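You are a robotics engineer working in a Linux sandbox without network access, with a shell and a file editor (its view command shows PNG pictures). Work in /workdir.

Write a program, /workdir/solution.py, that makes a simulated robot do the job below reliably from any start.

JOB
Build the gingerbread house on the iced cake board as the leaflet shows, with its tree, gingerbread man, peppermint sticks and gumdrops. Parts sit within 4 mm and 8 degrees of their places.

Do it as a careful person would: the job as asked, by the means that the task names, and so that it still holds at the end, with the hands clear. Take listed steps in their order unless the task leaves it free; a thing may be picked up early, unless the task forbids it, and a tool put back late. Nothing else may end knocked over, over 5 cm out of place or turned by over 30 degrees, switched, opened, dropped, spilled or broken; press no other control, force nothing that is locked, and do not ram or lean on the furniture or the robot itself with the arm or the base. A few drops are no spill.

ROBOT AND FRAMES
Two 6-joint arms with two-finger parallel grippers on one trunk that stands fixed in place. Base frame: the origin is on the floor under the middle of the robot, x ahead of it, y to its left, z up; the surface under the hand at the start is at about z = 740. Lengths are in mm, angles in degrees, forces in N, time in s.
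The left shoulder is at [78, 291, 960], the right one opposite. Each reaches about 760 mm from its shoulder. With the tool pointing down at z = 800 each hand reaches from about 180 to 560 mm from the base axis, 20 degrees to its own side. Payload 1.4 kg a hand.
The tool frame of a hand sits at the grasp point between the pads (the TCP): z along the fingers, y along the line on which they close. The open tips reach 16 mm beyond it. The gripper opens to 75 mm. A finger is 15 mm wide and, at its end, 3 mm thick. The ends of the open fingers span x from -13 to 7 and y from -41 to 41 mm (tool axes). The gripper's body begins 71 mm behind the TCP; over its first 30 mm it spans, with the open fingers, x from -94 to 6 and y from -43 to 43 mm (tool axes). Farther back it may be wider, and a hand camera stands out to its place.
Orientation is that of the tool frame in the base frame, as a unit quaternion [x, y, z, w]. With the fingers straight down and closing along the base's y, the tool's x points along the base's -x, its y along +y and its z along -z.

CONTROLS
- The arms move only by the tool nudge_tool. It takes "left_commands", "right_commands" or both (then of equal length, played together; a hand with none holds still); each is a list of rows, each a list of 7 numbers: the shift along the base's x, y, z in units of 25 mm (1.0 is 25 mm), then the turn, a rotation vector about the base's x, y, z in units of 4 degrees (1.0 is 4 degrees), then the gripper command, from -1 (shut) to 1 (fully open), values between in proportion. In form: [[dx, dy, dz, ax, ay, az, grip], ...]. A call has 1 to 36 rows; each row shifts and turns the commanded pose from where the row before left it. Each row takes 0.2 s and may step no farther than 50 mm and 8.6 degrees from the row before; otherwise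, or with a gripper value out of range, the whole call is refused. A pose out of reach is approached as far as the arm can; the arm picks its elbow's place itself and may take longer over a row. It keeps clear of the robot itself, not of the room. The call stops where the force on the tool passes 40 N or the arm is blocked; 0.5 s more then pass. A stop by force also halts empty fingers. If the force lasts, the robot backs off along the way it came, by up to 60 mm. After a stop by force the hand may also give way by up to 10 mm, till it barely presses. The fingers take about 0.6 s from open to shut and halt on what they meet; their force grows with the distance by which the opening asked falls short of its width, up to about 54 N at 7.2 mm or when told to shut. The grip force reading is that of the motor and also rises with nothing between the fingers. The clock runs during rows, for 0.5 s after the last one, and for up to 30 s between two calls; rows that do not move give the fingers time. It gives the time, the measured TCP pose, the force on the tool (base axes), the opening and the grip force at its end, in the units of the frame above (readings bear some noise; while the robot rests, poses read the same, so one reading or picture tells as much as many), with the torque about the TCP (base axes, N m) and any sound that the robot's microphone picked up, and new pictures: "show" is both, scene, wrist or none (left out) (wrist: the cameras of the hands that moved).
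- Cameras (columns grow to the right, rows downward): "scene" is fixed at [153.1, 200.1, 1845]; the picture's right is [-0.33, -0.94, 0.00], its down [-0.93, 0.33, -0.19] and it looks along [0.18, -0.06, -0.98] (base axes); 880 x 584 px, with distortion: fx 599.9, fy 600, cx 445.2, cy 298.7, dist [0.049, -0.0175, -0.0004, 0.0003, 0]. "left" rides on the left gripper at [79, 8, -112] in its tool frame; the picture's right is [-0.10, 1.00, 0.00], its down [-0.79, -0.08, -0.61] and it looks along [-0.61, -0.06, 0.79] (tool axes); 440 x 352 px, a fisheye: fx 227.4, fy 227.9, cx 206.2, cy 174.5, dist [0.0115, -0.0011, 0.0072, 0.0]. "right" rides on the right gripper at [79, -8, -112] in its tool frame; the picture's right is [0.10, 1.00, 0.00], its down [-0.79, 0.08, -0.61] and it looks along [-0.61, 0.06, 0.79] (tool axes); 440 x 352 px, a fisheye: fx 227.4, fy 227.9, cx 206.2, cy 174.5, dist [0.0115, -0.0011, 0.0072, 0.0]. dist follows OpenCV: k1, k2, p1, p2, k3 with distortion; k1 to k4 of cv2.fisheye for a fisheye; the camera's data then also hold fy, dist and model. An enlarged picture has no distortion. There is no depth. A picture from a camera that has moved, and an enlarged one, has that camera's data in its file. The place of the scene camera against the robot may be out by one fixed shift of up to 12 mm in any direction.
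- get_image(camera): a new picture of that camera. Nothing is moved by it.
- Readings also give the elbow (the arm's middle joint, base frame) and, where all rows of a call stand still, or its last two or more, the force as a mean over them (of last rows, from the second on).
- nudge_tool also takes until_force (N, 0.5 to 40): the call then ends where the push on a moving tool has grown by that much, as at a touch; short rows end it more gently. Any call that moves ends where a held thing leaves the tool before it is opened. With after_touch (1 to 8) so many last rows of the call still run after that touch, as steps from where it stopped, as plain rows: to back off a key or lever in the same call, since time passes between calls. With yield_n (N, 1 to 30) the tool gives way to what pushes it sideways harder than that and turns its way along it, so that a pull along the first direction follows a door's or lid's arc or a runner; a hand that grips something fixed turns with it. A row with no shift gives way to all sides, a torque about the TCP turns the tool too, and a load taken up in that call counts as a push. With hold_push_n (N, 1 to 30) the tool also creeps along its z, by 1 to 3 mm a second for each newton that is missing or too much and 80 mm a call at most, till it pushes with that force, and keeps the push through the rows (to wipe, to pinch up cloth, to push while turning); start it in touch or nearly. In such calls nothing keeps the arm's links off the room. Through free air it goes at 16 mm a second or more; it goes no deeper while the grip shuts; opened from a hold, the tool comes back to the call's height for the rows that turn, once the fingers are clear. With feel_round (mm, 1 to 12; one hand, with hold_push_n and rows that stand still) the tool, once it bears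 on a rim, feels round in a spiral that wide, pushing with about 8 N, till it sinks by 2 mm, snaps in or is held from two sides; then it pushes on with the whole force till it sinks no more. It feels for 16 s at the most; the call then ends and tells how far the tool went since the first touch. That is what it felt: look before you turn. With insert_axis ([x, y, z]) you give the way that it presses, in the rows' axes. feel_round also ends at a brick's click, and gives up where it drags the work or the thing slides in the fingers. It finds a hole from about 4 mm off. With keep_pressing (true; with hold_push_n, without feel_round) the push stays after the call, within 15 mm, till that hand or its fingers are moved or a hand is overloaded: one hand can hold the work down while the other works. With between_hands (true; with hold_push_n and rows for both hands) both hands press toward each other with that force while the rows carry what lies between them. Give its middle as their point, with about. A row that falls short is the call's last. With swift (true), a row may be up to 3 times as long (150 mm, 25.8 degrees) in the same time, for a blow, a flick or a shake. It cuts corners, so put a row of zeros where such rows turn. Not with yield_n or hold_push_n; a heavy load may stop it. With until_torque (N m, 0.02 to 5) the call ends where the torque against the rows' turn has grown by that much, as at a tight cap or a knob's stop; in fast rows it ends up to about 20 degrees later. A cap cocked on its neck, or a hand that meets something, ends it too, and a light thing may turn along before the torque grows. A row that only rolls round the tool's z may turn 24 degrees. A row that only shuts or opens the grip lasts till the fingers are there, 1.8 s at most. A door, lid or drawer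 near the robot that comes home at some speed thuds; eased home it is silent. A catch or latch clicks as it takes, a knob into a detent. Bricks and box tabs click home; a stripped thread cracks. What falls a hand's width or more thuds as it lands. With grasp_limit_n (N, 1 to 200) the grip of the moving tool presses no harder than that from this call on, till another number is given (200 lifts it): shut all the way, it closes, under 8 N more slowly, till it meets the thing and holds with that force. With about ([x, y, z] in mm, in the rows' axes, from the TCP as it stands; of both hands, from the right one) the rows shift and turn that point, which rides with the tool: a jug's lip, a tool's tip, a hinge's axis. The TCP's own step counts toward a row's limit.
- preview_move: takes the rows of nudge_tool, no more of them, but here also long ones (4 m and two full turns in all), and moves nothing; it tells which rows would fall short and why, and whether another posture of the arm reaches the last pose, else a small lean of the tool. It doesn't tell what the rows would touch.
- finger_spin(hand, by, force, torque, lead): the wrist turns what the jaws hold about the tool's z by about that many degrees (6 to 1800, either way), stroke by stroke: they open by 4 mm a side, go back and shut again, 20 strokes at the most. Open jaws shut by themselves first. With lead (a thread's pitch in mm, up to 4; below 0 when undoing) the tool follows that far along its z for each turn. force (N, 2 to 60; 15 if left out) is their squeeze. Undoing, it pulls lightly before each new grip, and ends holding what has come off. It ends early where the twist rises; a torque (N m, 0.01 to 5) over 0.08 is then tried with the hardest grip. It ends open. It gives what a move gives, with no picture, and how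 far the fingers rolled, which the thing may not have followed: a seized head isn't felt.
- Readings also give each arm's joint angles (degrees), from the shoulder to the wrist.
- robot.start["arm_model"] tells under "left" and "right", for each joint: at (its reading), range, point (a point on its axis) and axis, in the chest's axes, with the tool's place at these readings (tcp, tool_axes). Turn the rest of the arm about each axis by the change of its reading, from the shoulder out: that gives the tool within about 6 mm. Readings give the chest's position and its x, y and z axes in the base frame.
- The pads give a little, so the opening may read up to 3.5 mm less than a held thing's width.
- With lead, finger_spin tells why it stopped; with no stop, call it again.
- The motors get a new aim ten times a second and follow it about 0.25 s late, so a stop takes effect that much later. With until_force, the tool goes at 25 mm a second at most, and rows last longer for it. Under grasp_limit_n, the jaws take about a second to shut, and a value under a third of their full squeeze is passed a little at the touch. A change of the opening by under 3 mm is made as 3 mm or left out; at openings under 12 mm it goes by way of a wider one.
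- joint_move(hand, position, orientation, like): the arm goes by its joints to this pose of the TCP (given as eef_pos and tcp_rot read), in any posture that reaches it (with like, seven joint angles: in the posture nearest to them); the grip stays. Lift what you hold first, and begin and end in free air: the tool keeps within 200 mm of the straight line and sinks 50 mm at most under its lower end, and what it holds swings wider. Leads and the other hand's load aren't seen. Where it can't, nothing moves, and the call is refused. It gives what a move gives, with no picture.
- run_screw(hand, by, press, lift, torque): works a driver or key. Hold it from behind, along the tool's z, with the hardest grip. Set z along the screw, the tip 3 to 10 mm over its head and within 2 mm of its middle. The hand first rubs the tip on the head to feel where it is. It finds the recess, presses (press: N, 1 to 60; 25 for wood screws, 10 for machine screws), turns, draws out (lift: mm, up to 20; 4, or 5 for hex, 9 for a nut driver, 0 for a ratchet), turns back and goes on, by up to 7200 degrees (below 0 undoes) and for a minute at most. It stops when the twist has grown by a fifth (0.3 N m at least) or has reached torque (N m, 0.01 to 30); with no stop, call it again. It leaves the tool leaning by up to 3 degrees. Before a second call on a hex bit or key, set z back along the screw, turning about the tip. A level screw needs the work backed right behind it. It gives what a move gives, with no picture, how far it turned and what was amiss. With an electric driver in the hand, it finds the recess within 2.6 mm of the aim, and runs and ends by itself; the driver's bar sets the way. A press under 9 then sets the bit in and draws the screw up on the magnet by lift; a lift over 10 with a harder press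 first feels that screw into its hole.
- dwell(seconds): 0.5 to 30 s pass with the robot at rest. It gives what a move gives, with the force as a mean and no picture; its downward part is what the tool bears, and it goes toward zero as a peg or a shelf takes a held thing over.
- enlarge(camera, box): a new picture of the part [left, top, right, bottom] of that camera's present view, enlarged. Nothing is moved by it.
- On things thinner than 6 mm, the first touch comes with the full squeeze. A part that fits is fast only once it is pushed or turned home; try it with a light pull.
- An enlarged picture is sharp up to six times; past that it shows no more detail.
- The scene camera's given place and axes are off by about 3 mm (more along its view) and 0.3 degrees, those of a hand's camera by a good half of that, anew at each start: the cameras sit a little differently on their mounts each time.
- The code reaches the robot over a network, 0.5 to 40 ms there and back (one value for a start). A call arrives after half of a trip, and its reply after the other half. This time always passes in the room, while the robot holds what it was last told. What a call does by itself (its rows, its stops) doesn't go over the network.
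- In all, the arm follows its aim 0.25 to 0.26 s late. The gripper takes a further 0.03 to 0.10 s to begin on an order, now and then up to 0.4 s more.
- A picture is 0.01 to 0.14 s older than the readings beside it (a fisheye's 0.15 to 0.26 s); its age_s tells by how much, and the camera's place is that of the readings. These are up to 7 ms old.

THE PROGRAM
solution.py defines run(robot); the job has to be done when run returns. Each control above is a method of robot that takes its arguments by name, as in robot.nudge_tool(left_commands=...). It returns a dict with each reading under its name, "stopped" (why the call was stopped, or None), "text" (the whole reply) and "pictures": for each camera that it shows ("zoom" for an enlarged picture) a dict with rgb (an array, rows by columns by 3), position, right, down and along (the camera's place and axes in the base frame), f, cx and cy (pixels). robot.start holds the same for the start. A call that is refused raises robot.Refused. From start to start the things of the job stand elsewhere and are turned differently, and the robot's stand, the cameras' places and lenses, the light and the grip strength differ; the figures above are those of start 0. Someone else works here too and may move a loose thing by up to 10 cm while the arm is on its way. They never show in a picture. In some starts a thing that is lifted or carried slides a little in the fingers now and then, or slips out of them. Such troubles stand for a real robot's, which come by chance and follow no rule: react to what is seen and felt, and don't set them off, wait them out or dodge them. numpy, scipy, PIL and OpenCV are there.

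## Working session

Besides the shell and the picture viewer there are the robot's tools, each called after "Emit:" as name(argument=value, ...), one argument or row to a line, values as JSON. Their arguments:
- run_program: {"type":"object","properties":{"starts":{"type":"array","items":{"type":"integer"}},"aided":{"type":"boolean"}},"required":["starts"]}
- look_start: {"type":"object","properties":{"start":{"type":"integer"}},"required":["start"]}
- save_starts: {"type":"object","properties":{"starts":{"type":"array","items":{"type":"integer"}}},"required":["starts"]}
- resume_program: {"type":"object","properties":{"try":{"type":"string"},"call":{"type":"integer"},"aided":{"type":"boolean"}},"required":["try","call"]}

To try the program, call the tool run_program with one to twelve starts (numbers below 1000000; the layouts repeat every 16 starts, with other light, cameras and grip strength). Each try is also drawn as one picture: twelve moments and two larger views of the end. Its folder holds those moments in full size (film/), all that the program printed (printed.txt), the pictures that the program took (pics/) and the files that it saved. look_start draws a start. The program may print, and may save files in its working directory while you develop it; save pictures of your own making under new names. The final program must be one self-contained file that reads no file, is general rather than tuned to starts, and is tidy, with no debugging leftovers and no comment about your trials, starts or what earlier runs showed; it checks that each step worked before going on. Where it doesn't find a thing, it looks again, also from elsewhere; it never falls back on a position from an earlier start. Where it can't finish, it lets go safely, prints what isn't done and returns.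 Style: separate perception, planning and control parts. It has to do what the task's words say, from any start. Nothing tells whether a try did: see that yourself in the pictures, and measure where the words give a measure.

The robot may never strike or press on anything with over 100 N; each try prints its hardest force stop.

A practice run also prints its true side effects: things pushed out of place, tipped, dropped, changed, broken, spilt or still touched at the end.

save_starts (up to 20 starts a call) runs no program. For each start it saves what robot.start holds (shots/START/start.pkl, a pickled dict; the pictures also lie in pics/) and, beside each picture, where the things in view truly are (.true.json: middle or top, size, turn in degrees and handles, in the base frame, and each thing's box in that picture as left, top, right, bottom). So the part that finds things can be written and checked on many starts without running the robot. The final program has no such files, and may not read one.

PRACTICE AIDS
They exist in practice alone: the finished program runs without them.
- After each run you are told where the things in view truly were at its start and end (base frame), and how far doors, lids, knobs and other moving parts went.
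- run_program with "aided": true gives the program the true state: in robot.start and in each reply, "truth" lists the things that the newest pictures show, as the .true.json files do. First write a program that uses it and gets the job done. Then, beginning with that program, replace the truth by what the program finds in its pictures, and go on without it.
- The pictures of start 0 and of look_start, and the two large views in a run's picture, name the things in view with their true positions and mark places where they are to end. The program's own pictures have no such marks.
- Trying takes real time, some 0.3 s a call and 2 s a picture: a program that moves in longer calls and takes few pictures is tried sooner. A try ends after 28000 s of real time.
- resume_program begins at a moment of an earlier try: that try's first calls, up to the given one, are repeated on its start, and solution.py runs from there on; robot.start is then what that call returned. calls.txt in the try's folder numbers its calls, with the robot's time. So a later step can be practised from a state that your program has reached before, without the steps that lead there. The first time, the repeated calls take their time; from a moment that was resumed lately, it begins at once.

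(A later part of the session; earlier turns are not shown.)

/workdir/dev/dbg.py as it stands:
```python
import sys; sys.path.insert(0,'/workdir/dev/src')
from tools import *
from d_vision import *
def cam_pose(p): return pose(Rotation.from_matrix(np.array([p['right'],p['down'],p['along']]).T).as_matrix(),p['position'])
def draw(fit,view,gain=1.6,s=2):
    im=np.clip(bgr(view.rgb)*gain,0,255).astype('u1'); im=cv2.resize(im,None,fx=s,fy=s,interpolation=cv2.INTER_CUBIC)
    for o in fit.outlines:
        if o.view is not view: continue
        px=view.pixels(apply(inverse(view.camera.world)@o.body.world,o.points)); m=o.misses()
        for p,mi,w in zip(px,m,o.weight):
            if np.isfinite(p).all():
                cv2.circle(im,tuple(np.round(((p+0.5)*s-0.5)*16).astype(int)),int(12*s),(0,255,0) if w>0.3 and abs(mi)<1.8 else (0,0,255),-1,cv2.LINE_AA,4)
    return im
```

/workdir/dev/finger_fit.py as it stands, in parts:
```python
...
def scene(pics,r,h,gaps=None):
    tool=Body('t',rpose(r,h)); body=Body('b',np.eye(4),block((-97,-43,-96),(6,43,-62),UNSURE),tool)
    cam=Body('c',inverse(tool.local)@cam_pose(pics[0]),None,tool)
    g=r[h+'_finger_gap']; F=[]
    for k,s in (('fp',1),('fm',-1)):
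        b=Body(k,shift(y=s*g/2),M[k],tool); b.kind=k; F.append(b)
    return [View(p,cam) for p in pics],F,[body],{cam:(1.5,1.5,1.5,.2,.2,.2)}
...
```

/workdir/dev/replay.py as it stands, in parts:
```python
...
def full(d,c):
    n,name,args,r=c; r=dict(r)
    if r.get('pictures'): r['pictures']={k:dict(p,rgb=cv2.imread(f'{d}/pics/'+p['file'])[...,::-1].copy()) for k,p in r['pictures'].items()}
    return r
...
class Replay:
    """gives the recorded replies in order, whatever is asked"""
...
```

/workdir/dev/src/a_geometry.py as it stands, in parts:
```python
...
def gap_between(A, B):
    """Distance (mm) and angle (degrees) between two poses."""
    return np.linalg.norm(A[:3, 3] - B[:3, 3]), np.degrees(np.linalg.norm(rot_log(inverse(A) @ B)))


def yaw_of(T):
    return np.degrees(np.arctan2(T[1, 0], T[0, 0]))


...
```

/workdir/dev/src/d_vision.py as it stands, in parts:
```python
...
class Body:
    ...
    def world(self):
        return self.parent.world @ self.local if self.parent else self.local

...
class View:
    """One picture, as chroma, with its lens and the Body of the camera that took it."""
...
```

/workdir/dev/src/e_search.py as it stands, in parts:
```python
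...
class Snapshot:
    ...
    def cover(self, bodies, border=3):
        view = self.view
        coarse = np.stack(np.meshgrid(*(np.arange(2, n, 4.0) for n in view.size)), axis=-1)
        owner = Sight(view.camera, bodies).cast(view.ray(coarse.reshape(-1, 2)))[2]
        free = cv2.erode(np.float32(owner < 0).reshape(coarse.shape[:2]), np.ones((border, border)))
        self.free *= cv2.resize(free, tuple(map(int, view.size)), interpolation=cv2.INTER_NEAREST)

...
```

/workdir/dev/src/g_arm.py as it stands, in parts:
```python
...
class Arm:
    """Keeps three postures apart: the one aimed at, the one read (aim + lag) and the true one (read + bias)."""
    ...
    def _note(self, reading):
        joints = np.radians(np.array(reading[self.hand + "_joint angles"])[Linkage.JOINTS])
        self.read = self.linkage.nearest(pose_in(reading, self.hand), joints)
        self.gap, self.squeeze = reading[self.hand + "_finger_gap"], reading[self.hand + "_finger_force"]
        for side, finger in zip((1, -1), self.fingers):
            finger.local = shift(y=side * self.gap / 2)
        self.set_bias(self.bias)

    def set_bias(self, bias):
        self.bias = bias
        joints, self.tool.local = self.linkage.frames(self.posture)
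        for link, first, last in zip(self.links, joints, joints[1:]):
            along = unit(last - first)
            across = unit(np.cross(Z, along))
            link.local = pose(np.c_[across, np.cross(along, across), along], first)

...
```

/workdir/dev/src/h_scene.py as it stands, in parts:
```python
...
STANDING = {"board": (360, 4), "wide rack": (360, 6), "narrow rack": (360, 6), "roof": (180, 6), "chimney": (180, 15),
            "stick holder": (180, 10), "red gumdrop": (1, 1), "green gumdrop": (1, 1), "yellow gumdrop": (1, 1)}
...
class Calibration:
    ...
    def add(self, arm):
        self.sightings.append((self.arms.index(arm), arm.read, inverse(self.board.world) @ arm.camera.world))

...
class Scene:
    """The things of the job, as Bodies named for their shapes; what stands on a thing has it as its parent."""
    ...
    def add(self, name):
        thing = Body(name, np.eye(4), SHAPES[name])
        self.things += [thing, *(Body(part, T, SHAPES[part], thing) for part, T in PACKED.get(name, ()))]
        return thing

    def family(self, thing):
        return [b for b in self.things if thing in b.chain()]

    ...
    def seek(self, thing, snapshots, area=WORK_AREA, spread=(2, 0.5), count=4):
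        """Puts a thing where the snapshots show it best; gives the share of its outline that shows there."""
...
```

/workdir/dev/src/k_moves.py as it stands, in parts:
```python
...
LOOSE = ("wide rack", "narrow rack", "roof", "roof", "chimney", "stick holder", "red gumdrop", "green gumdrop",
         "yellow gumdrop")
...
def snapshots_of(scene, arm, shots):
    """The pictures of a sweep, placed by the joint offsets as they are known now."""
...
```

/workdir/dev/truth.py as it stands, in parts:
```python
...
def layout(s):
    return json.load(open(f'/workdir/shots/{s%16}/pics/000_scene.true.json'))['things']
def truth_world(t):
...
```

Emit:
run_program(
  starts=[16,17,18,19,20,21,22,23,26,27,29,31],
  aided=true,
)

```text
start 16: the program ran to its end; ended at 131 s after 69 calls; force stops 0; side effects: none; picture: runs/012_start16/film.png
truly, at the start (base frame, mm): iced cake board middle [421.0, 13.0, 752.0], turned 173.0 degrees; gingerbread wall middle [360.0, 250.0, 779.0], turned -95.0 degrees; doorway gable middle [463.0, 241.0, 801.0], turned -95.0 degrees; tree half middle [487.0, 419.0, 789.0], turned -97.0 degrees; gingerbread roof middle [351.0, -426.0, 752.0], turned -160.0 degrees; gingerbread wall middle [411.0, 246.0, 779.0], turned -95.0 degrees; window gable middle [515.0, 237.0, 801.0], turned -95.0 degrees; tree half middle [539.0, 412.0, 789.0], turned -97.0 degrees; gingerbread roof middle [395.0, -206.0, 752.0], turned 1.0 degrees; gingerbread door cookie middle [384.0, 432.0, 773.0], turned -97.0 degrees; gingerbread man middle [436.0, 426.0, 778.0], turned -97.0 degrees; gingerbread chimney middle [479.0, -453.0, 763.0], turned -34.0 degrees; peppermint stick middle [478.0, -202.0, 775.0], turned -91.0 degrees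; peppermint stick middle [478.0, -242.0, 775.0], turned -91.0 degrees; red gumdrop middle [288.0, -185.0, 750.0], turned -28.0 degrees; green gumdrop middle [467.0, -304.0, 750.0], turned -119.0 degrees
truly, at the end (base frame, mm): iced cake board middle [421.0, 13.0, 752.0], turned 173.0 degrees; gingerbread wall middle [360.0, 250.0, 779.0], turned -95.0 degrees; doorway gable middle [463.0, 241.0, 801.0], turned -95.0 degrees; tree half middle [487.0, 419.0, 789.0], turned -97.0 degrees; gingerbread roof middle [351.0, -426.0, 752.0], turned -160.0 degrees; gingerbread wall middle [411.0, 246.0, 779.0], turned -95.0 degrees; window gable middle [515.0, 237.0, 801.0], turned -95.0 degrees; tree half middle [539.0, 412.0, 789.0], turned -97.0 degrees; gingerbread roof middle [395.0, -206.0, 752.0], turned 1.0 degrees; gingerbread door cookie middle [384.0, 432.0, 773.0], turned -97.0 degrees; gingerbread man middle [436.0, 426.0, 778.0], turned -97.0 degrees; gingerbread chimney middle [479.0, -453.0, 763.0], turned -34.0 degrees; peppermint stick middle [478.0, -202.0, 775.0], turned -91.0 degrees; peppermint stick middle [478.0, -242.0, 775.0], turned -91.0 degrees; red gumdrop middle [288.0, -185.0, 750.0], turned -28.0 degrees; green gumdrop middle [467.0, -304.0, 750.0], turned -119.0 degrees

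start 17: the program ran to its end; ended at 124 s after 68 calls; force stops 0; side effects: none; picture: runs/012_start17/film.png
truly, at the start (base frame, mm): iced cake board middle [377.0, 40.0, 752.0], turned -180.0 degrees; gingerbread wall middle [242.0, 285.0, 779.0], turned -100.0 degrees; doorway gable middle [345.0, 267.0, 801.0], turned -100.0 degrees; tree half middle [346.0, 465.0, 789.0], turned -98.0 degrees; gingerbread roof middle [294.0, -177.0, 752.0], turned -2.0 degrees; gingerbread wall middle [294.0, 276.0, 779.0], turned -100.0 degrees; window gable middle [396.0, 258.0, 801.0], turned -100.0 degrees; tree half middle [398.0, 458.0, 789.0], turned -98.0 degrees; gingerbread roof middle [415.0, -214.0, 752.0], turned -8.0 degrees; gingerbread door cookie middle [243.0, 479.0, 773.0], turned -98.0 degrees; gingerbread man middle [295.0, 472.0, 778.0], turned -98.0 degrees; gingerbread chimney middle [509.0, -389.0, 763.0], turned -37.0 degrees; peppermint stick middle [516.0, -195.0, 775.0], turned -92.0 degrees; peppermint stick middle [515.0, -235.0, 775.0], turned -92.0 degrees; red gumdrop middle [506.0, -110.0, 750.0], turned 9.0 degrees; green gumdrop middle [360.0, -387.0, 750.0], turned -98.0 degrees
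truly, at the end (base frame, mm): iced cake board middle [377.0, 40.0, 752.0], turned -180.0 degrees; gingerbread wall middle [242.0, 285.0, 779.0], turned -100.0 degrees; doorway gable middle [345.0, 267.0, 801.0], turned -100.0 degrees; tree half middle [346.0, 465.0, 789.0], turned -98.0 degrees; gingerbread roof middle [294.0, -177.0, 752.0], turned -2.0 degrees; gingerbread wall middle [294.0, 276.0, 779.0], turned -100.0 degrees; window gable middle [396.0, 258.0, 801.0], turned -100.0 degrees; tree half middle [398.0, 458.0, 789.0], turned -98.0 degrees; gingerbread roof middle [415.0, -214.0, 752.0], turned -8.0 degrees; gingerbread door cookie middle [243.0, 479.0, 773.0], turned -98.0 degrees; gingerbread man middle [295.0, 472.0, 778.0], turned -98.0 degrees; gingerbread chimney middle [509.0, -389.0, 763.0], turned -37.0 degrees; peppermint stick middle [516.0, -195.0, 775.0], turned -92.0 degrees; peppermint stick middle [515.0, -235.0, 775.0], turned -92.0 degrees; red gumdrop middle [506.0, -110.0, 750.0], turned 9.0 degrees; yellow gumdrop middle [261.0, -343.0, 750.0], turned -23.0 degrees

start 18: the program ran to its end; ended at 125 s after 68 calls; force stops 0; side effects: none; picture: runs/012_start18/film.png
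truly, at the start (base frame, mm): iced cake board middle [460.0, 23.0, 752.0], turned 4.0 degrees; gingerbread wall middle [389.0, 242.0, 779.0], turned -92.0 degrees; doorway gable middle [492.0, 238.0, 801.0], turned -92.0 degrees; tree half middle [513.0, 378.0, 789.0], turned -97.0 degrees; gingerbread roof middle [377.0, -241.0, 752.0], turned -19.0 degrees; gingerbread wall middle [441.0, 240.0, 779.0], turned -92.0 degrees; window gable middle [544.0, 236.0, 801.0], turned -92.0 degrees; tree half middle [564.0, 372.0, 789.0], turned -97.0 degrees; gingerbread roof middle [496.0, -276.0, 752.0], turned -1.0 degrees; gingerbread door cookie middle [409.0, 390.0, 773.0], turned -97.0 degrees; gingerbread man middle [461.0, 384.0, 778.0], turned -97.0 degrees; gingerbread chimney middle [432.0, -455.0, 763.0], turned -170.0 degrees; peppermint stick middle [603.0, -210.0, 775.0], turned -122.0 degrees; peppermint stick middle [582.0, -245.0, 775.0], turned -122.0 degrees; red gumdrop middle [583.0, -318.0, 750.0], turned -6.0 degrees; green gumdrop middle [449.0, -126.0, 750.0], turned 146.0 degrees
truly, at the end (base frame, mm): iced cake board middle [460.0, 23.0, 752.0], turned 4.0 degrees; gingerbread wall middle [389.0, 242.0, 779.0], turned -92.0 degrees; doorway gable middle [492.0, 238.0, 801.0], turned -92.0 degrees; tree half middle [513.0, 378.0, 789.0], turned -97.0 degrees; gingerbread roof middle [377.0, -241.0, 752.0], turned -19.0 degrees; gingerbread wall middle [441.0, 240.0, 779.0], turned -92.0 degrees; window gable middle [544.0, 236.0, 801.0], turned -92.0 degrees; tree half middle [564.0, 372.0, 789.0], turned -97.0 degrees; gingerbread roof middle [496.0, -276.0, 752.0], turned -1.0 degrees; gingerbread door cookie middle [409.0, 390.0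, 773.0], turned -97.0 degrees; gingerbread man middle [461.0, 384.0, 778.0], turned -97.0 degrees; gingerbread chimney middle [432.0, -455.0, 763.0], turned -170.0 degrees; peppermint stick middle [603.0, -210.0, 775.0], turned -122.0 degrees; peppermint stick middle [582.0, -245.0, 775.0], turned -122.0 degrees; red gumdrop middle [583.0, -318.0, 750.0], turned -6.0 degrees; green gumdrop middle [449.0, -126.0, 750.0], turned 146.0 degrees

start 19: the program ran to its end; ended at 133 s after 69 calls; force stops 0; side effects: none; picture: runs/012_start19/film.png
truly, at the start (base frame, mm): iced cake board middle [440.0, 10.0, 752.0], turned 19.0 degrees; gingerbread wall middle [350.0, 251.0, 779.0], turned -92.0 degrees; doorway gable middle [454.0, 247.0, 801.0], turned -92.0 degrees; tree half middle [511.0, 416.0, 789.0], turned -88.0 degrees; gingerbread roof middle [310.0, -223.0, 752.0], turned -5.0 degrees; gingerbread wall middle [402.0, 249.0, 779.0], turned -92.0 degrees; window gable middle [506.0, 245.0, 801.0], turned -92.0 degrees; tree half middle [563.0, 417.0, 789.0], turned -88.0 degrees; gingerbread roof middle [450.0, -230.0, 752.0], turned 12.0 degrees; gingerbread door cookie middle [407.0, 413.0, 773.0], turned -88.0 degrees; gingerbread man middle [459.0, 414.0, 778.0], turned -88.0 degrees; gingerbread chimney middle [367.0, -375.0, 763.0], turned 1.0 degrees; peppermint stick middle [573.0, -220.0, 775.0], turned -78.0 degrees; peppermint stick middle [582.0, -259.0, 775.0], turned -78.0 degrees; red gumdrop middle [455.0, -343.0, 750.0], turned 17.0 degrees; green gumdrop middle [474.0, -429.0, 750.0], turned -95.0 degrees
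truly, at the end (base frame, mm): iced cake board middle [440.0, 10.0, 752.0], turned 19.0 degrees; gingerbread wall middle [350.0, 251.0, 779.0], turned -92.0 degrees; doorway gable middle [454.0, 247.0, 801.0], turned -92.0 degrees; tree half middle [511.0, 416.0, 789.0], turned -88.0 degrees; gingerbread roof middle [310.0, -223.0, 752.0], turned -5.0 degrees; gingerbread wall middle [402.0, 249.0, 779.0], turned -92.0 degrees; window gable middle [506.0, 245.0, 801.0], turned -92.0 degrees; tree half middle [563.0, 417.0, 789.0], turned -88.0 degrees; gingerbread roof middle [450.0, -230.0, 752.0], turned 12.0 degrees; gingerbread door cookie middle [407.0, 413.0, 773.0], turned -88.0 degrees; gingerbread man middle [459.0, 414.0, 778.0], turned -88.0 degrees; gingerbread chimney middle [367.0, -375.0, 763.0], turned 1.0 degrees; peppermint stick middle [573.0, -220.0, 775.0], turned -78.0 degrees; peppermint stick middle [582.0, -259.0, 775.0], turned -78.0 degrees; red gumdrop middle [455.0, -343.0, 750.0], turned 17.0 degrees; green gumdrop middle [474.0, -429.0, 750.0], turned -95.0 degrees

start 20: the program ran to its end; ended at 130 s after 68 calls; force stops 0; side effects: none; picture: runs/012_start20/film.png
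truly, at the start (base frame, mm): iced cake board middle [311.0, 23.0, 752.0], turned -1.0 degrees; gingerbread wall middle [186.0, 248.0, 779.0], turned -89.0 degrees; doorway gable middle [290.0, 249.0, 801.0], turned -89.0 degrees; tree half middle [400.0, 388.0, 789.0], turned -93.0 degrees; gingerbread roof middle [213.0, -225.0, 752.0], turned -7.0 degrees; gingerbread wall middle [238.0, 248.0, 779.0], turned -89.0 degrees; window gable middle [342.0, 250.0, 801.0], turned -89.0 degrees; tree half middle [452.0, 386.0, 789.0], turned -93.0 degrees; gingerbread roof middle [302.0, -438.0, 752.0], turned -22.0 degrees; gingerbread door cookie middle [296.0, 394.0, 773.0], turned -93.0 degrees; gingerbread man middle [348.0, 391.0, 778.0], turned -93.0 degrees; gingerbread chimney middle [410.0, -316.0, 763.0], turned -163.0 degrees; peppermint stick middle [414.0, -139.0, 775.0], turned -124.0 degrees; peppermint stick middle [392.0, -173.0, 775.0], turned -124.0 degrees; red gumdrop middle [404.0, -257.0, 750.0], turned 30.0 degrees; green gumdrop middle [333.0, -306.0, 750.0], turned 132.0 degrees
truly, at the end (base frame, mm): iced cake board middle [311.0, 23.0, 752.0], turned -1.0 degrees; gingerbread wall middle [186.0, 248.0, 779.0], turned -89.0 degrees; doorway gable middle [290.0, 249.0, 801.0], turned -89.0 degrees; tree half middle [400.0, 388.0, 789.0], turned -93.0 degrees; gingerbread roof middle [213.0, -225.0, 752.0], turned -7.0 degrees; gingerbread wall middle [238.0, 248.0, 779.0], turned -89.0 degrees; window gable middle [342.0, 250.0, 801.0], turned -89.0 degrees; tree half middle [452.0, 386.0, 789.0], turned -93.0 degrees; gingerbread roof middle [302.0, -438.0, 752.0], turned -22.0 degrees; gingerbread door cookie middle [296.0, 394.0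, 773.0], turned -93.0 degrees; gingerbread man middle [348.0, 391.0, 778.0], turned -93.0 degrees; gingerbread chimney middle [410.0, -316.0, 763.0], turned -163.0 degrees; peppermint stick middle [414.0, -139.0, 775.0], turned -124.0 degrees; peppermint stick middle [392.0, -173.0, 775.0], turned -124.0 degrees; red gumdrop middle [404.0, -257.0, 750.0], turned 30.0 degrees; green gumdrop middle [333.0, -306.0, 750.0], turned 132.0 degrees

start 21: the program ran to its end; ended at 129 s after 69 calls; force stops 0; side effects: none; picture: runs/012_start21/film.png
truly, at the start (base frame, mm): iced cake board middle [357.0, 11.0, 752.0], turned -95.0 degrees; gingerbread wall middle [207.0, 240.0, 779.0], turned -90.0 degrees; doorway gable middle [311.0, 240.0, 801.0], turned -90.0 degrees; tree half middle [347.0, 400.0, 789.0], turned -117.0 degrees; gingerbread roof middle [244.0, -274.0, 752.0], turned -1.0 degrees; gingerbread wall middle [259.0, 240.0, 779.0], turned -90.0 degrees; window gable middle [363.0, 240.0, 801.0], turned -90.0 degrees; tree half middle [393.0, 376.0, 789.0], turned -117.0 degrees; gingerbread roof middle [363.0, -267.0, 752.0], turned -4.0 degrees; gingerbread door cookie middle [255.0, 448.0, 773.0], turned -117.0 degrees; gingerbread man middle [301.0, 424.0, 778.0], turned -117.0 degrees; gingerbread chimney middle [466.0, -346.0, 763.0], turned 35.0 degrees; peppermint stick middle [473.0, -213.0, 775.0], turned -77.0 degrees; peppermint stick middle [482.0, -252.0, 775.0], turned -77.0 degrees; red gumdrop middle [478.0, -455.0, 750.0], turned 166.0 degrees; green gumdrop middle [329.0, -444.0, 750.0], turned 172.0 degrees
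truly, at the end (base frame, mm): iced cake board middle [357.0, 11.0, 752.0], turned -95.0 degrees; gingerbread wall middle [207.0, 240.0, 779.0], turned -90.0 degrees; doorway gable middle [311.0, 240.0, 801.0], turned -90.0 degrees; tree half middle [347.0, 400.0, 789.0], turned -117.0 degrees; gingerbread roof middle [244.0, -274.0, 752.0], turned -1.0 degrees; gingerbread wall middle [259.0, 240.0, 779.0], turned -90.0 degrees; window gable middle [363.0, 240.0, 801.0], turned -90.0 degrees; tree half middle [393.0, 376.0, 789.0], turned -117.0 degrees; gingerbread roof middle [363.0, -267.0, 752.0], turned -4.0 degrees; gingerbread door cookie middle [255.0, 448.0, 773.0], turned -117.0 degrees; gingerbread man middle [301.0, 424.0, 778.0], turned -117.0 degrees; gingerbread chimney middle [466.0, -346.0, 763.0], turned 35.0 degrees; peppermint stick middle [473.0, -213.0, 775.0], turned -77.0 degrees; peppermint stick middle [482.0, -252.0, 775.0], turned -77.0 degrees; green gumdrop middle [329.0, -444.0, 750.0], turned 172.0 degrees; cookie rack middle [324.0, 412.0, 748.0], turned -117.0 degrees

start 22: the program ran to its end; ended at 125 s after 68 calls; force stops 0; side effects: none; picture: runs/012_start22/film.png
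truly, at the start (base frame, mm): iced cake board middle [571.0, 59.0, 752.0], turned -87.0 degrees; gingerbread wall middle [401.0, 287.0, 779.0], turned -90.0 degrees; doorway gable middle [505.0, 288.0, 801.0], turned -90.0 degrees; tree half middle [546.0, 461.0, 789.0], turned -73.0 degrees; gingerbread roof middle [395.0, -83.0, 752.0], turned 177.0 degrees; gingerbread wall middle [453.0, 287.0, 779.0], turned -90.0 degrees; window gable middle [557.0, 288.0, 801.0], turned -90.0 degrees; tree half middle [595.0, 477.0, 789.0], turned -73.0 degrees; gingerbread roof middle [477.0, -259.0, 752.0], turned -47.0 degrees; gingerbread door cookie middle [446.0, 431.0, 773.0], turned -73.0 degrees; gingerbread man middle [496.0, 446.0, 778.0], turned -73.0 degrees; gingerbread chimney middle [555.0, -414.0, 763.0], turned -123.0 degrees; peppermint stick middle [675.0, -221.0, 775.0], turned -118.0 degrees; peppermint stick middle [656.0, -256.0, 775.0], turned -118.0 degrees; red gumdrop middle [616.0, -139.0, 750.0], turned -78.0 degrees; green gumdrop middle [356.0, -283.0, 750.0], turned 82.0 degrees
truly, at the end (base frame, mm): iced cake board middle [571.0, 59.0, 752.0], turned -87.0 degrees; gingerbread wall middle [401.0, 287.0, 779.0], turned -90.0 degrees; doorway gable middle [505.0, 288.0, 801.0], turned -90.0 degrees; tree half middle [546.0, 461.0, 789.0], turned -73.0 degrees; gingerbread roof middle [395.0, -83.0, 752.0], turned 177.0 degrees; gingerbread wall middle [453.0, 287.0, 779.0], turned -90.0 degrees; window gable middle [557.0, 288.0, 801.0], turned -90.0 degrees; tree half middle [595.0, 477.0, 789.0], turned -73.0 degrees; gingerbread roof middle [477.0, -259.0, 752.0], turned -47.0 degrees; gingerbread door cookie middle [446.0,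 431.0, 773.0], turned -73.0 degrees; gingerbread man middle [496.0, 446.0, 778.0], turned -73.0 degrees; gingerbread chimney middle [555.0, -414.0, 763.0], turned -123.0 degrees; peppermint stick middle [675.0, -221.0, 775.0], turned -118.0 degrees; red gumdrop middle [616.0, -139.0, 750.0], turned -78.0 degrees; green gumdrop middle [356.0, -283.0, 750.0], turned 82.0 degrees; candy holder middle [666.0, -238.0, 748.0], turned -118.0 degrees

start 23: the program ran to its end; ended at 126 s after 68 calls; force stops 0; side effects: none; picture: runs/012_start23/film.png
truly, at the start (base frame, mm): iced cake board middle [498.0, -6.0, 752.0], turned -86.0 degrees; gingerbread wall middle [378.0, 252.0, 779.0], turned -91.0 degrees; doorway gable middle [482.0, 251.0, 801.0], turned -91.0 degrees; tree half middle [542.0, 425.0, 789.0], turned -90.0 degrees; gingerbread roof middle [397.0, -452.0, 752.0], turned -179.0 degrees; gingerbread wall middle [430.0, 251.0, 779.0], turned -91.0 degrees; window gable middle [534.0, 250.0, 801.0], turned -91.0 degrees; tree half middle [594.0, 425.0, 789.0], turned -90.0 degrees; gingerbread roof middle [451.0, -231.0, 752.0], turned 1.0 degrees; gingerbread door cookie middle [438.0, 424.0, 773.0], turned -90.0 degrees; gingerbread man middle [490.0, 424.0, 778.0], turned -90.0 degrees; gingerbread chimney middle [591.0, -425.0, 763.0], turned -7.0 degrees; peppermint stick middle [544.0, -187.0, 775.0], turned -102.0 degrees; peppermint stick middle [535.0, -226.0, 775.0], turned -102.0 degrees; red gumdrop middle [630.0, -324.0, 750.0], turned -72.0 degrees; green gumdrop middle [606.0, -222.0, 750.0], turned 71.0 degrees
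truly, at the end (base frame, mm): iced cake board middle [498.0, -6.0, 752.0], turned -86.0 degrees; gingerbread wall middle [378.0, 252.0, 779.0], turned -91.0 degrees; doorway gable middle [482.0, 251.0, 801.0], turned -91.0 degrees; tree half middle [542.0, 425.0, 789.0], turned -90.0 degrees; gingerbread roof middle [397.0, -452.0, 752.0], turned -179.0 degrees; gingerbread wall middle [430.0, 251.0, 779.0], turned -91.0 degrees; window gable middle [534.0, 250.0, 801.0], turned -91.0 degrees; tree half middle [594.0, 425.0, 789.0], turned -90.0 degrees; gingerbread roof middle [451.0, -231.0, 752.0], turned 1.0 degrees; gingerbread door cookie middle [438.0, 424.0, 773.0], turned -90.0 degrees; gingerbread man middle [490.0, 424.0, 778.0], turned -90.0 degrees; gingerbread chimney middle [591.0, -425.0, 763.0], turned -7.0 degrees; peppermint stick middle [544.0, -187.0, 775.0], turned -102.0 degrees; peppermint stick middle [535.0, -226.0, 775.0], turned -102.0 degrees; red gumdrop middle [630.0, -324.0, 750.0], turned -72.0 degrees; green gumdrop middle [606.0, -222.0, 750.0], turned 71.0 degrees

start 26: the program ran to its end; ended at 125 s after 68 calls; force stops 0; side effects: none; picture: runs/012_start26/film.png
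truly, at the start (base frame, mm): iced cake board middle [420.0, 118.0, 752.0], turned 89.0 degrees; gingerbread wall middle [245.0, 344.0, 779.0], turned -88.0 degrees; doorway gable middle [349.0, 348.0, 801.0], turned -88.0 degrees; tree half middle [396.0, 506.0, 789.0], turned -123.0 degrees; gingerbread roof middle [283.0, -249.0, 752.0], turned 176.0 degrees; gingerbread wall middle [297.0, 346.0, 779.0], turned -88.0 degrees; window gable middle [401.0, 350.0, 801.0], turned -88.0 degrees; tree half middle [439.0, 477.0, 789.0], turned -123.0 degrees; gingerbread roof middle [398.0, -147.0, 752.0], turned 4.0 degrees; gingerbread door cookie middle [308.0, 563.0, 773.0], turned -123.0 degrees; gingerbread man middle [352.0, 534.0, 778.0], turned -123.0 degrees; gingerbread chimney middle [493.0, -321.0, 763.0], turned 81.0 degrees; peppermint stick middle [510.0, -75.0, 775.0], turned -92.0 degrees; peppermint stick middle [509.0, -115.0, 775.0], turned -92.0 degrees; red gumdrop middle [273.0, -113.0, 750.0], turned -62.0 degrees; green gumdrop middle [243.0, 69.0, 750.0], turned -86.0 degrees
truly, at the end (base frame, mm): iced cake board middle [420.0, 118.0, 752.0], turned 89.0 degrees; gingerbread wall middle [245.0, 344.0, 779.0], turned -88.0 degrees; doorway gable middle [349.0, 348.0, 801.0], turned -88.0 degrees; tree half middle [396.0, 506.0, 789.0], turned -123.0 degrees; gingerbread roof middle [283.0, -249.0, 752.0], turned 176.0 degrees; gingerbread wall middle [297.0, 346.0, 779.0], turned -88.0 degrees; window gable middle [401.0, 350.0, 801.0], turned -88.0 degrees; tree half middle [439.0, 477.0, 789.0], turned -123.0 degrees; gingerbread roof middle [398.0, -147.0, 752.0], turned 4.0 degrees; gingerbread door cookie middle [308.0, 563.0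, 773.0], turned -123.0 degrees; gingerbread man middle [352.0, 534.0, 778.0], turned -123.0 degrees; gingerbread chimney middle [493.0, -321.0, 763.0], turned 81.0 degrees; peppermint stick middle [510.0, -75.0, 775.0], turned -92.0 degrees; peppermint stick middle [509.0, -115.0, 775.0], turned -92.0 degrees; red gumdrop middle [273.0, -113.0, 750.0], turned -62.0 degrees; green gumdrop middle [243.0, 69.0, 750.0], turned -86.0 degrees

start 27: the program ran to its end; ended at 129 s after 68 calls; force stops 0; side effects: none; picture: runs/012_start27/film.png
truly, at the start (base frame, mm): iced cake board middle [431.0, 10.0, 752.0], turned 92.0 degrees; gingerbread wall middle [338.0, 239.0, 779.0], turned -87.0 degrees; doorway gable middle [442.0, 246.0, 801.0], turned -87.0 degrees; tree half middle [469.0, 410.0, 789.0], turned -93.0 degrees; gingerbread roof middle [316.0, -257.0, 752.0], turned 171.0 degrees; gingerbread wall middle [390.0, 242.0, 779.0], turned -87.0 degrees; window gable middle [494.0, 249.0, 801.0], turned -87.0 degrees; tree half middle [521.0, 407.0, 789.0], turned -93.0 degrees; gingerbread roof middle [496.0, -501.0, 752.0], turned 23.0 degrees; gingerbread door cookie middle [366.0, 416.0, 773.0], turned -93.0 degrees; gingerbread man middle [417.0, 413.0, 778.0], turned -93.0 degrees; gingerbread chimney middle [391.0, -372.0, 763.0], turned 47.0 degrees; peppermint stick middle [437.0, -261.0, 775.0], turned -79.0 degrees; peppermint stick middle [445.0, -300.0, 775.0], turned -79.0 degrees; red gumdrop middle [548.0, -323.0, 750.0], turned 134.0 degrees; green gumdrop middle [263.0, -438.0, 750.0], turned -33.0 degrees
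truly, at the end (base frame, mm): iced cake board middle [431.0, 10.0, 752.0], turned 92.0 degrees; gingerbread wall middle [338.0, 239.0, 779.0], turned -87.0 degrees; doorway gable middle [442.0, 246.0, 801.0], turned -87.0 degrees; tree half middle [469.0, 410.0, 789.0], turned -93.0 degrees; gingerbread roof middle [316.0, -257.0, 752.0], turned 171.0 degrees; gingerbread wall middle [390.0, 242.0, 779.0], turned -87.0 degrees; window gable middle [494.0, 249.0, 801.0], turned -87.0 degrees; tree half middle [521.0, 407.0, 789.0], turned -93.0 degrees; gingerbread roof middle [496.0, -501.0, 752.0], turned 23.0 degrees; gingerbread door cookie middle [366.0, 416.0, 773.0], turned -93.0 degrees; gingerbread man middle [417.0, 413.0, 778.0], turned -93.0 degrees; gingerbread chimney middle [391.0, -372.0, 763.0], turned 47.0 degrees; peppermint stick middle [437.0, -261.0, 775.0], turned -79.0 degrees; peppermint stick middle [445.0, -300.0, 775.0], turned -79.0 degrees; green gumdrop middle [263.0, -438.0, 750.0], turned -33.0 degrees; yellow gumdrop middle [375.0, -459.0, 750.0], turned 146.0 degrees

start 29: the program ran to its end; ended at 128 s after 69 calls; force stops 0; side effects: none; picture: runs/012_start29/film.png
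truly, at the start (base frame, mm): iced cake board middle [425.0, 20.0, 752.0], turned 8.0 degrees; gingerbread wall middle [343.0, 247.0, 779.0], turned -94.0 degrees; doorway gable middle [447.0, 240.0, 801.0], turned -94.0 degrees; tree half middle [424.0, 438.0, 789.0], turned -61.0 degrees; gingerbread roof middle [340.0, -295.0, 752.0], turned -177.0 degrees; gingerbread wall middle [395.0, 243.0, 779.0], turned -94.0 degrees; window gable middle [499.0, 236.0, 801.0], turned -94.0 degrees; tree half middle [470.0, 463.0, 789.0], turned -61.0 degrees; gingerbread roof middle [465.0, -230.0, 752.0], turned 18.0 degrees; gingerbread door cookie middle [333.0, 388.0, 773.0], turned -61.0 degrees; gingerbread man middle [379.0, 413.0, 778.0], turned -61.0 degrees; gingerbread chimney middle [376.0, -408.0, 763.0], turned -13.0 degrees; peppermint stick middle [563.0, -243.0, 775.0], turned -92.0 degrees; peppermint stick middle [561.0, -283.0, 775.0], turned -92.0 degrees; red gumdrop middle [507.0, -347.0, 750.0], turned -174.0 degrees; green gumdrop middle [559.0, -185.0, 750.0], turned 89.0 degrees
truly, at the end (base frame, mm): iced cake board middle [425.0, 20.0, 752.0], turned 8.0 degrees; gingerbread wall middle [343.0, 247.0, 779.0], turned -94.0 degrees; doorway gable middle [447.0, 240.0, 801.0], turned -94.0 degrees; tree half middle [424.0, 438.0, 789.0], turned -61.0 degrees; gingerbread roof middle [340.0, -295.0, 752.0], turned -177.0 degrees; gingerbread wall middle [395.0, 243.0, 779.0], turned -94.0 degrees; window gable middle [499.0, 236.0, 801.0], turned -94.0 degrees; tree half middle [470.0, 463.0, 789.0], turned -61.0 degrees; gingerbread roof middle [465.0, -230.0, 752.0], turned 18.0 degrees; gingerbread door cookie middle [333.0, 388.0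, 773.0], turned -61.0 degrees; gingerbread man middle [379.0, 413.0, 778.0], turned -61.0 degrees; gingerbread chimney middle [376.0, -408.0, 763.0], turned -13.0 degrees; peppermint stick middle [563.0, -243.0, 775.0], turned -92.0 degrees; peppermint stick middle [561.0, -283.0, 775.0], turned -92.0 degrees; red gumdrop middle [507.0, -347.0, 750.0], turned -174.0 degrees; green gumdrop middle [559.0, -185.0, 750.0], turned 89.0 degrees

start 31: the program ran to its end; ended at 126 s after 68 calls; force stops 0; side effects: none; picture: runs/012_start31/film.png
truly, at the start (base frame, mm): iced cake board middle [464.0, -17.0, 752.0], turned -94.0 degrees; gingerbread wall middle [438.0, 242.0, 779.0], turned -87.0 degrees; doorway gable middle [542.0, 248.0, 801.0], turned -87.0 degrees; tree half middle [444.0, 434.0, 789.0], turned -72.0 degrees; gingerbread roof middle [453.0, -483.0, 752.0], turned 66.0 degrees; gingerbread wall middle [490.0, 245.0, 779.0], turned -87.0 degrees; window gable middle [594.0, 251.0, 801.0], turned -87.0 degrees; tree half middle [493.0, 450.0, 789.0], turned -72.0 degrees; gingerbread roof middle [498.0, -240.0, 752.0], turned 0.0 degrees; gingerbread door cookie middle [345.0, 401.0, 773.0], turned -72.0 degrees; gingerbread man middle [394.0, 418.0, 778.0], turned -72.0 degrees; gingerbread chimney middle [409.0, -281.0, 763.0], turned -67.0 degrees; peppermint stick middle [606.0, -270.0, 775.0], turned -114.0 degrees; peppermint stick middle [590.0, -307.0, 775.0], turned -114.0 degrees; red gumdrop middle [477.0, -386.0, 750.0], turned -98.0 degrees; green gumdrop middle [303.0, -68.0, 750.0], turned 175.0 degrees
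truly, at the end (base frame, mm): iced cake board middle [464.0, -17.0, 752.0], turned -94.0 degrees; gingerbread wall middle [438.0, 242.0, 779.0], turned -87.0 degrees; doorway gable middle [542.0, 248.0, 801.0], turned -87.0 degrees; tree half middle [444.0, 434.0, 789.0], turned -72.0 degrees; gingerbread roof middle [453.0, -483.0, 752.0], turned 66.0 degrees; gingerbread wall middle [490.0, 245.0, 779.0], turned -87.0 degrees; window gable middle [594.0, 251.0, 801.0], turned -87.0 degrees; tree half middle [493.0, 450.0, 789.0], turned -72.0 degrees; gingerbread roof middle [498.0, -240.0, 752.0], turned 0.0 degrees; gingerbread door cookie middle [345.0, 401.0, 773.0], turned -72.0 degrees; gingerbread man middle [394.0, 418.0, 778.0], turned -72.0 degrees; gingerbread chimney middle [409.0, -281.0, 763.0], turned -67.0 degrees; peppermint stick middle [606.0, -270.0, 775.0], turned -114.0 degrees; peppermint stick middle [590.0, -307.0, 775.0], turned -114.0 degrees; red gumdrop middle [477.0, -386.0, 750.0], turned -98.0 degrees; green gumdrop middle [303.0, -68.0, 750.0], turned 175.0 degrees
```

```bash
cd /workdir; for r in runs/012_*; do echo $r $(grep -c "board left\|board right" $r/log.txt) $(grep -h "mem\|STATE\|INTERR\|RESYNC" $r/log.txt | cut -d']' -f2-); grep -h hand-eye $r/log.txt | cut -d' ' -f4-; done
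```

```text
runs/012_start16 16 STATE 69 cpu 17.41 mem 306376
[0.9 -1.2 -1.7] miss 1.22 [-0.0 0.5 -0.5 0.4 -0.9 2.2]
[-0.3 -0.8 -3.4] miss 1.27 [1.2 0.8 -1.3 -2.1 2.1 -1.2]
runs/012_start17 16 STATE 68 cpu 16.92 mem 327820
[-0.6 -0.9 -0.2] miss 1.69 [-0.0 0.7 -0.2 2.4 0.1 -1.2]
[1.7 -1.0 0.4] miss 1.45 [1.5 0.7 -1.1 -1.9 1.5 0.8]
runs/012_start18 16 STATE 68 cpu 15.61 mem 299456
[-0.0 0.2 1.6] miss 1.13 [0.0 0.5 -1.0 -2.0 0.6 -1.5]
[1.4 2.6 -2.0] miss 1.11 [-3.1 0.9 -0.5 2.2 -2.0 -1.0]
runs/012_start19 16 STATE 69 cpu 15.90 mem 297460
[-1.3 0.6 0.3] miss 1.12 [-0.0 0.6 -0.0 3.0 -0.9 0.5]
[-0.5 1.1 1.1] miss 1.19 [0.7 0.1 -0.1 -1.2 -0.3 -0.7]
runs/012_start20 16 STATE 68 cpu 17.12 mem 343876
[0.1 0.0 -0.6] miss 1.26 [-0.0 0.5 -0.1 1.8 -3.0 -0.3]
[1.3 2.9 1.4] miss 1.30 [-2.0 0.4 0.1 3.5 -0.5 -0.7]
runs/012_start21 16 STATE 69 cpu 16.82 mem 326904
[-1.3 -0.6 1.0] miss 1.14 [-0.0 0.1 -0.4 -1.8 -2.9 -2.6]
[-3.2 -0.3 -3.3] miss 1.52 [-2.4 0.8 -0.9 1.2 -0.8 -1.2]
runs/012_start22 16 STATE 68 cpu 16.27 mem 285264
[1.0 0.2 2.0] miss 0.64 [0.0 0.5 -0.7 0.2 -0.1 -2.3]
[1.2 1.8 3.2] miss 1.08 [0.2 1.2 -1.2 2.8 3.1 -2.7]
runs/012_start23 16 STATE 68 cpu 16.97 mem 286892
[-1.5 2.1 -0.4] miss 0.76 [0.0 0.5 -0.3 2.9 1.5 -0.6]
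[0.5 -0.1 -4.8] miss 0.88 [0.2 1.3 -1.1 3.9 2.0 -3.2]
runs/012_start26 16 STATE 68 cpu 16.27 mem 319560
[1.2 2.2 -0.3] miss 1.17 [-0.0 0.5 -0.5 1.2 -3.1 -1.0]
[1.7 -2.5 0.9] miss 1.48 [0.1 1.0 -0.9 0.3 0.1 -4.2]
runs/012_start27 16 STATE 68 cpu 16.41 mem 296616
[1.0 1.3 0.9] miss 1.58 [0.0 0.3 -0.4 -3.3 1.4 -3.7]
[1.8 -1.0 1.7] miss 1.62 [-2.4 1.1 -0.4 2.8 1.4 -1.9]
runs/012_start29 16 STATE 69 cpu 16.08 mem 302532
[-2.3 0.0 -2.7] miss 1.13 [-0.0 0.2 -0.3 -1.1 0.0 -1.5]
[-2.0 0.6 -1.8] miss 1.42 [-2.4 0.6 -0.4 0.9 -2.4 0.7]
runs/012_start31 16 STATE 68 cpu 15.94 mem 292112
[-1.2 -0.3 3.8] miss 0.83 [-0.0 0.3 -0.0 0.1 0.2 2.4]
[1.0 0.3 -7.1] miss 1.03 [0.3 0.7 -1.1 1.4 2.4 -0.1]
```

```bash
cd /workdir/dev; cat > survey_test.py <<'E'
"""offline test of the search for loose things, from the pictures of runs/012_*"""
import sys,time,pickle,builtins
from replay import *
import truth
builtins.log=lambda *a: LOG.append(a); builtins.show=lambda *a:None
LOG=[]
import k_moves as m
from k_moves import *
np.set_printoptions(suppress=True,precision=1,linewidth=200)
def load(s):
    R=Replay(f'012_start{s}'); sc=Scene([Arm(R,h) for h in('left','right')])
    st=pickle.load(open(glob.glob(R.d+'/state_*.pkl')[0],'rb')); sc.board.local=st['things'][0][1]
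    for a,x in zip(sc.arms,st['arms']): _,a.offsets,_,_,_,a.camera.local,sc.tints[a]=x
    shots={a:[] for a in sc.arms}
    for c in R.c[1:]:
        if c[1]=='nudge_tool':
            for a in sc.arms: a._note(c[3])
        else:
            a=sc.arms[c[2]['camera']=='right']
            if len(shots[a])<12: shots[a].append((a.read,View(list(full(R.d,c)['pictures'].values())[0],a.camera)))
    for a in sc.arms: a.set_bias(a.offsets)
    return sc,shots
def check(s,sc):
    W=truth.truth_world(truth.layout(s)); out=[]
    for b in sc.things:
        if b.parent: continue
        ts=[t for t in W.values() if t.kind==b.name]
        if not ts: out.append(f'{b.name[:4]}@{b.world[0,3]:.0f},{b.world[1,3]:.0f}'); continue
        t=min(ts,key=lambda t:gap_between(t.world,b.world)[0]); p=STANDING[b.name][0]
        d=np.linalg.norm((t.world-b.world)[:2,3]); a=(yaw_of(b.world)-yaw_of(t.world)+p/2)%p-p/2
        out.append(f"{b.name[:4]}:{d:.0f}/{abs(a):.0f}({getattr(b,'share',0):.2f})"+('!!' if d>12 or abs(a)>8 else ''))
    return ' '.join(out)
if __name__=='__main__':
    for s in [int(a) for a in sys.argv[1:]] or [16,17,18,19,20,21,22,23,26,27,29,31]:
        sc,shots=load(s); t=time.time(); LOG.clear()
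        snaps=[x for a in sc.arms for x in snapshots_of(sc,a,shots[a])]
        find_loose(sc,snaps)
        print(s,check(s,sc),f'{time.time()-t:.0f}s',flush=True)
        if len(sys.argv)==2:
            for l in LOG: print(*l)
E
cat >> src/k_moves.py <<'E'


def find_loose(scene, snapshots):
    found = scene.board
    for name in LOOSE:
        for snapshot in snapshots:
            snapshot.cover(scene.family(found))
        found = scene.add(name)
        found.share = scene.seek(found, snapshots)
E
(./py survey_test.py 16 17 18 19 20 21 > /tmp/a.txt 2>&1 & ./py survey_test.py 22 23 26 27 29 31 > /tmp/b.txt 2>&1; wait); cat /tmp/a.txt /tmp/b.txt
```

```text
16 boar:12/1(0.00) wide:11/1(0.88) narr:11/1(0.85) roof:15/1(0.78)!! roof:9/1(0.81) chim:17/17(0.97)!! stic:8/1(0.83) red :9/0(0.91) gree:12/0(0.87) yell@542,-292 28s
17 boar:11/2(0.00) wide:13/2(0.87)!! narr:18/1(0.80)!! roof:8/1(0.77) roof:10/2(0.77) chim:15/7(0.91)!! stic:9/1(0.86) red :9/0(0.84) gree:13/0(0.90)!! yell@274,-343 28s
18 boar:13/2(0.00)!! wide:11/178(0.33)!! narr:19/2(0.92)!! roof:12/2(0.76)!! roof:13/1(0.68)!! chim:18/8(0.95)!! stic:18/4(0.81)!! red :21/0(0.71)!! gree:15/0(0.67)!! yell@516,-169 25s
19 boar:9/1(0.00) wide:14/179(0.29)!! narr:18/1(0.86)!! roof:3/2(0.74) roof:5/1(0.66) chim:6/0(0.92) stic:7/0(0.83) red :9/0(0.77) gree:10/0(0.90) yell@447,-382 31s
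20 boar:8/1(0.00) wide:9/1(0.89) narr:8/0(0.89) roof:19/1(0.84)!! roof:17/0(0.69)!! chim:21/15(0.81)!! stic:18/0(0.77)!! red :17/0(0.80)!! gree:17/0(0.72)!! yell@193,-125 30s
21 boar:10/0(0.00) wide:10/0(0.92) narr:10/0(0.83) roof:8/0(0.74) roof:7/0(0.70) chim:8/7(1.00) stic:9/1(0.77) red :8/0(0.95) gree:10/0(0.92) yell@201,636 22s
22 boar:9/1(0.00) wide:4/178(0.30)!! narr:7/1(0.84) roof:11/1(0.79) roof:19/0(0.73)!! chim:877/57(0.19)!! stic:965/51(0.08)!! red :13/0(0.89)!! gree:11/0(0.80) yell@433,-412 28s
23 boar:9/0(0.00) wide:9/179(0.33)!! narr:9/0(0.80) roof:14/0(0.76)!! roof:13/0(0.73)!! chim:16/7(0.94)!! stic:10/3(0.88) red :18/0(1.00)!! gree:13/0(1.00)!! yell@518,-373 27s
26 boar:5/0(0.00) wide:3/0(0.92) narr:7/0(0.92) roof:6/1(0.70) roof:9/1(0.64) chim:5/4(0.79) stic:5/1(0.77) red :2/0(0.48) gree:3/0(1.00) yell@270,-8 29s
27 boar:17/2(0.00)!! wide:22/3(0.95)!! narr:26/3(0.94)!! roof:28/2(0.79)!! roof:19/2(0.71)!! chim:26/1(0.92)!! stic:24/2(0.75)!! red :32/0(0.90)!! gree:24/0(0.68)!! yell@359,-481 31s
29 boar:9/0(0.00) wide:10/0(0.86) narr:8/1(0.89) roof:4/0(0.69) roof:11/1(0.62) chim:1001/13(0.00)!! stic:722/1(0.24)!! red :5/0(0.76) gree:9/0(0.60) yell@552,-363 31s
31 boar:3/0(0.00) wide:5/0(0.91) narr:1/0(0.89) roof:8/0(0.81) roof:6/1(0.67) chim:9/84(0.66)!! stic:9/2(0.81) red :6/0(0.81) gree:4/0(0.82) yell@358,-367 24s
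```

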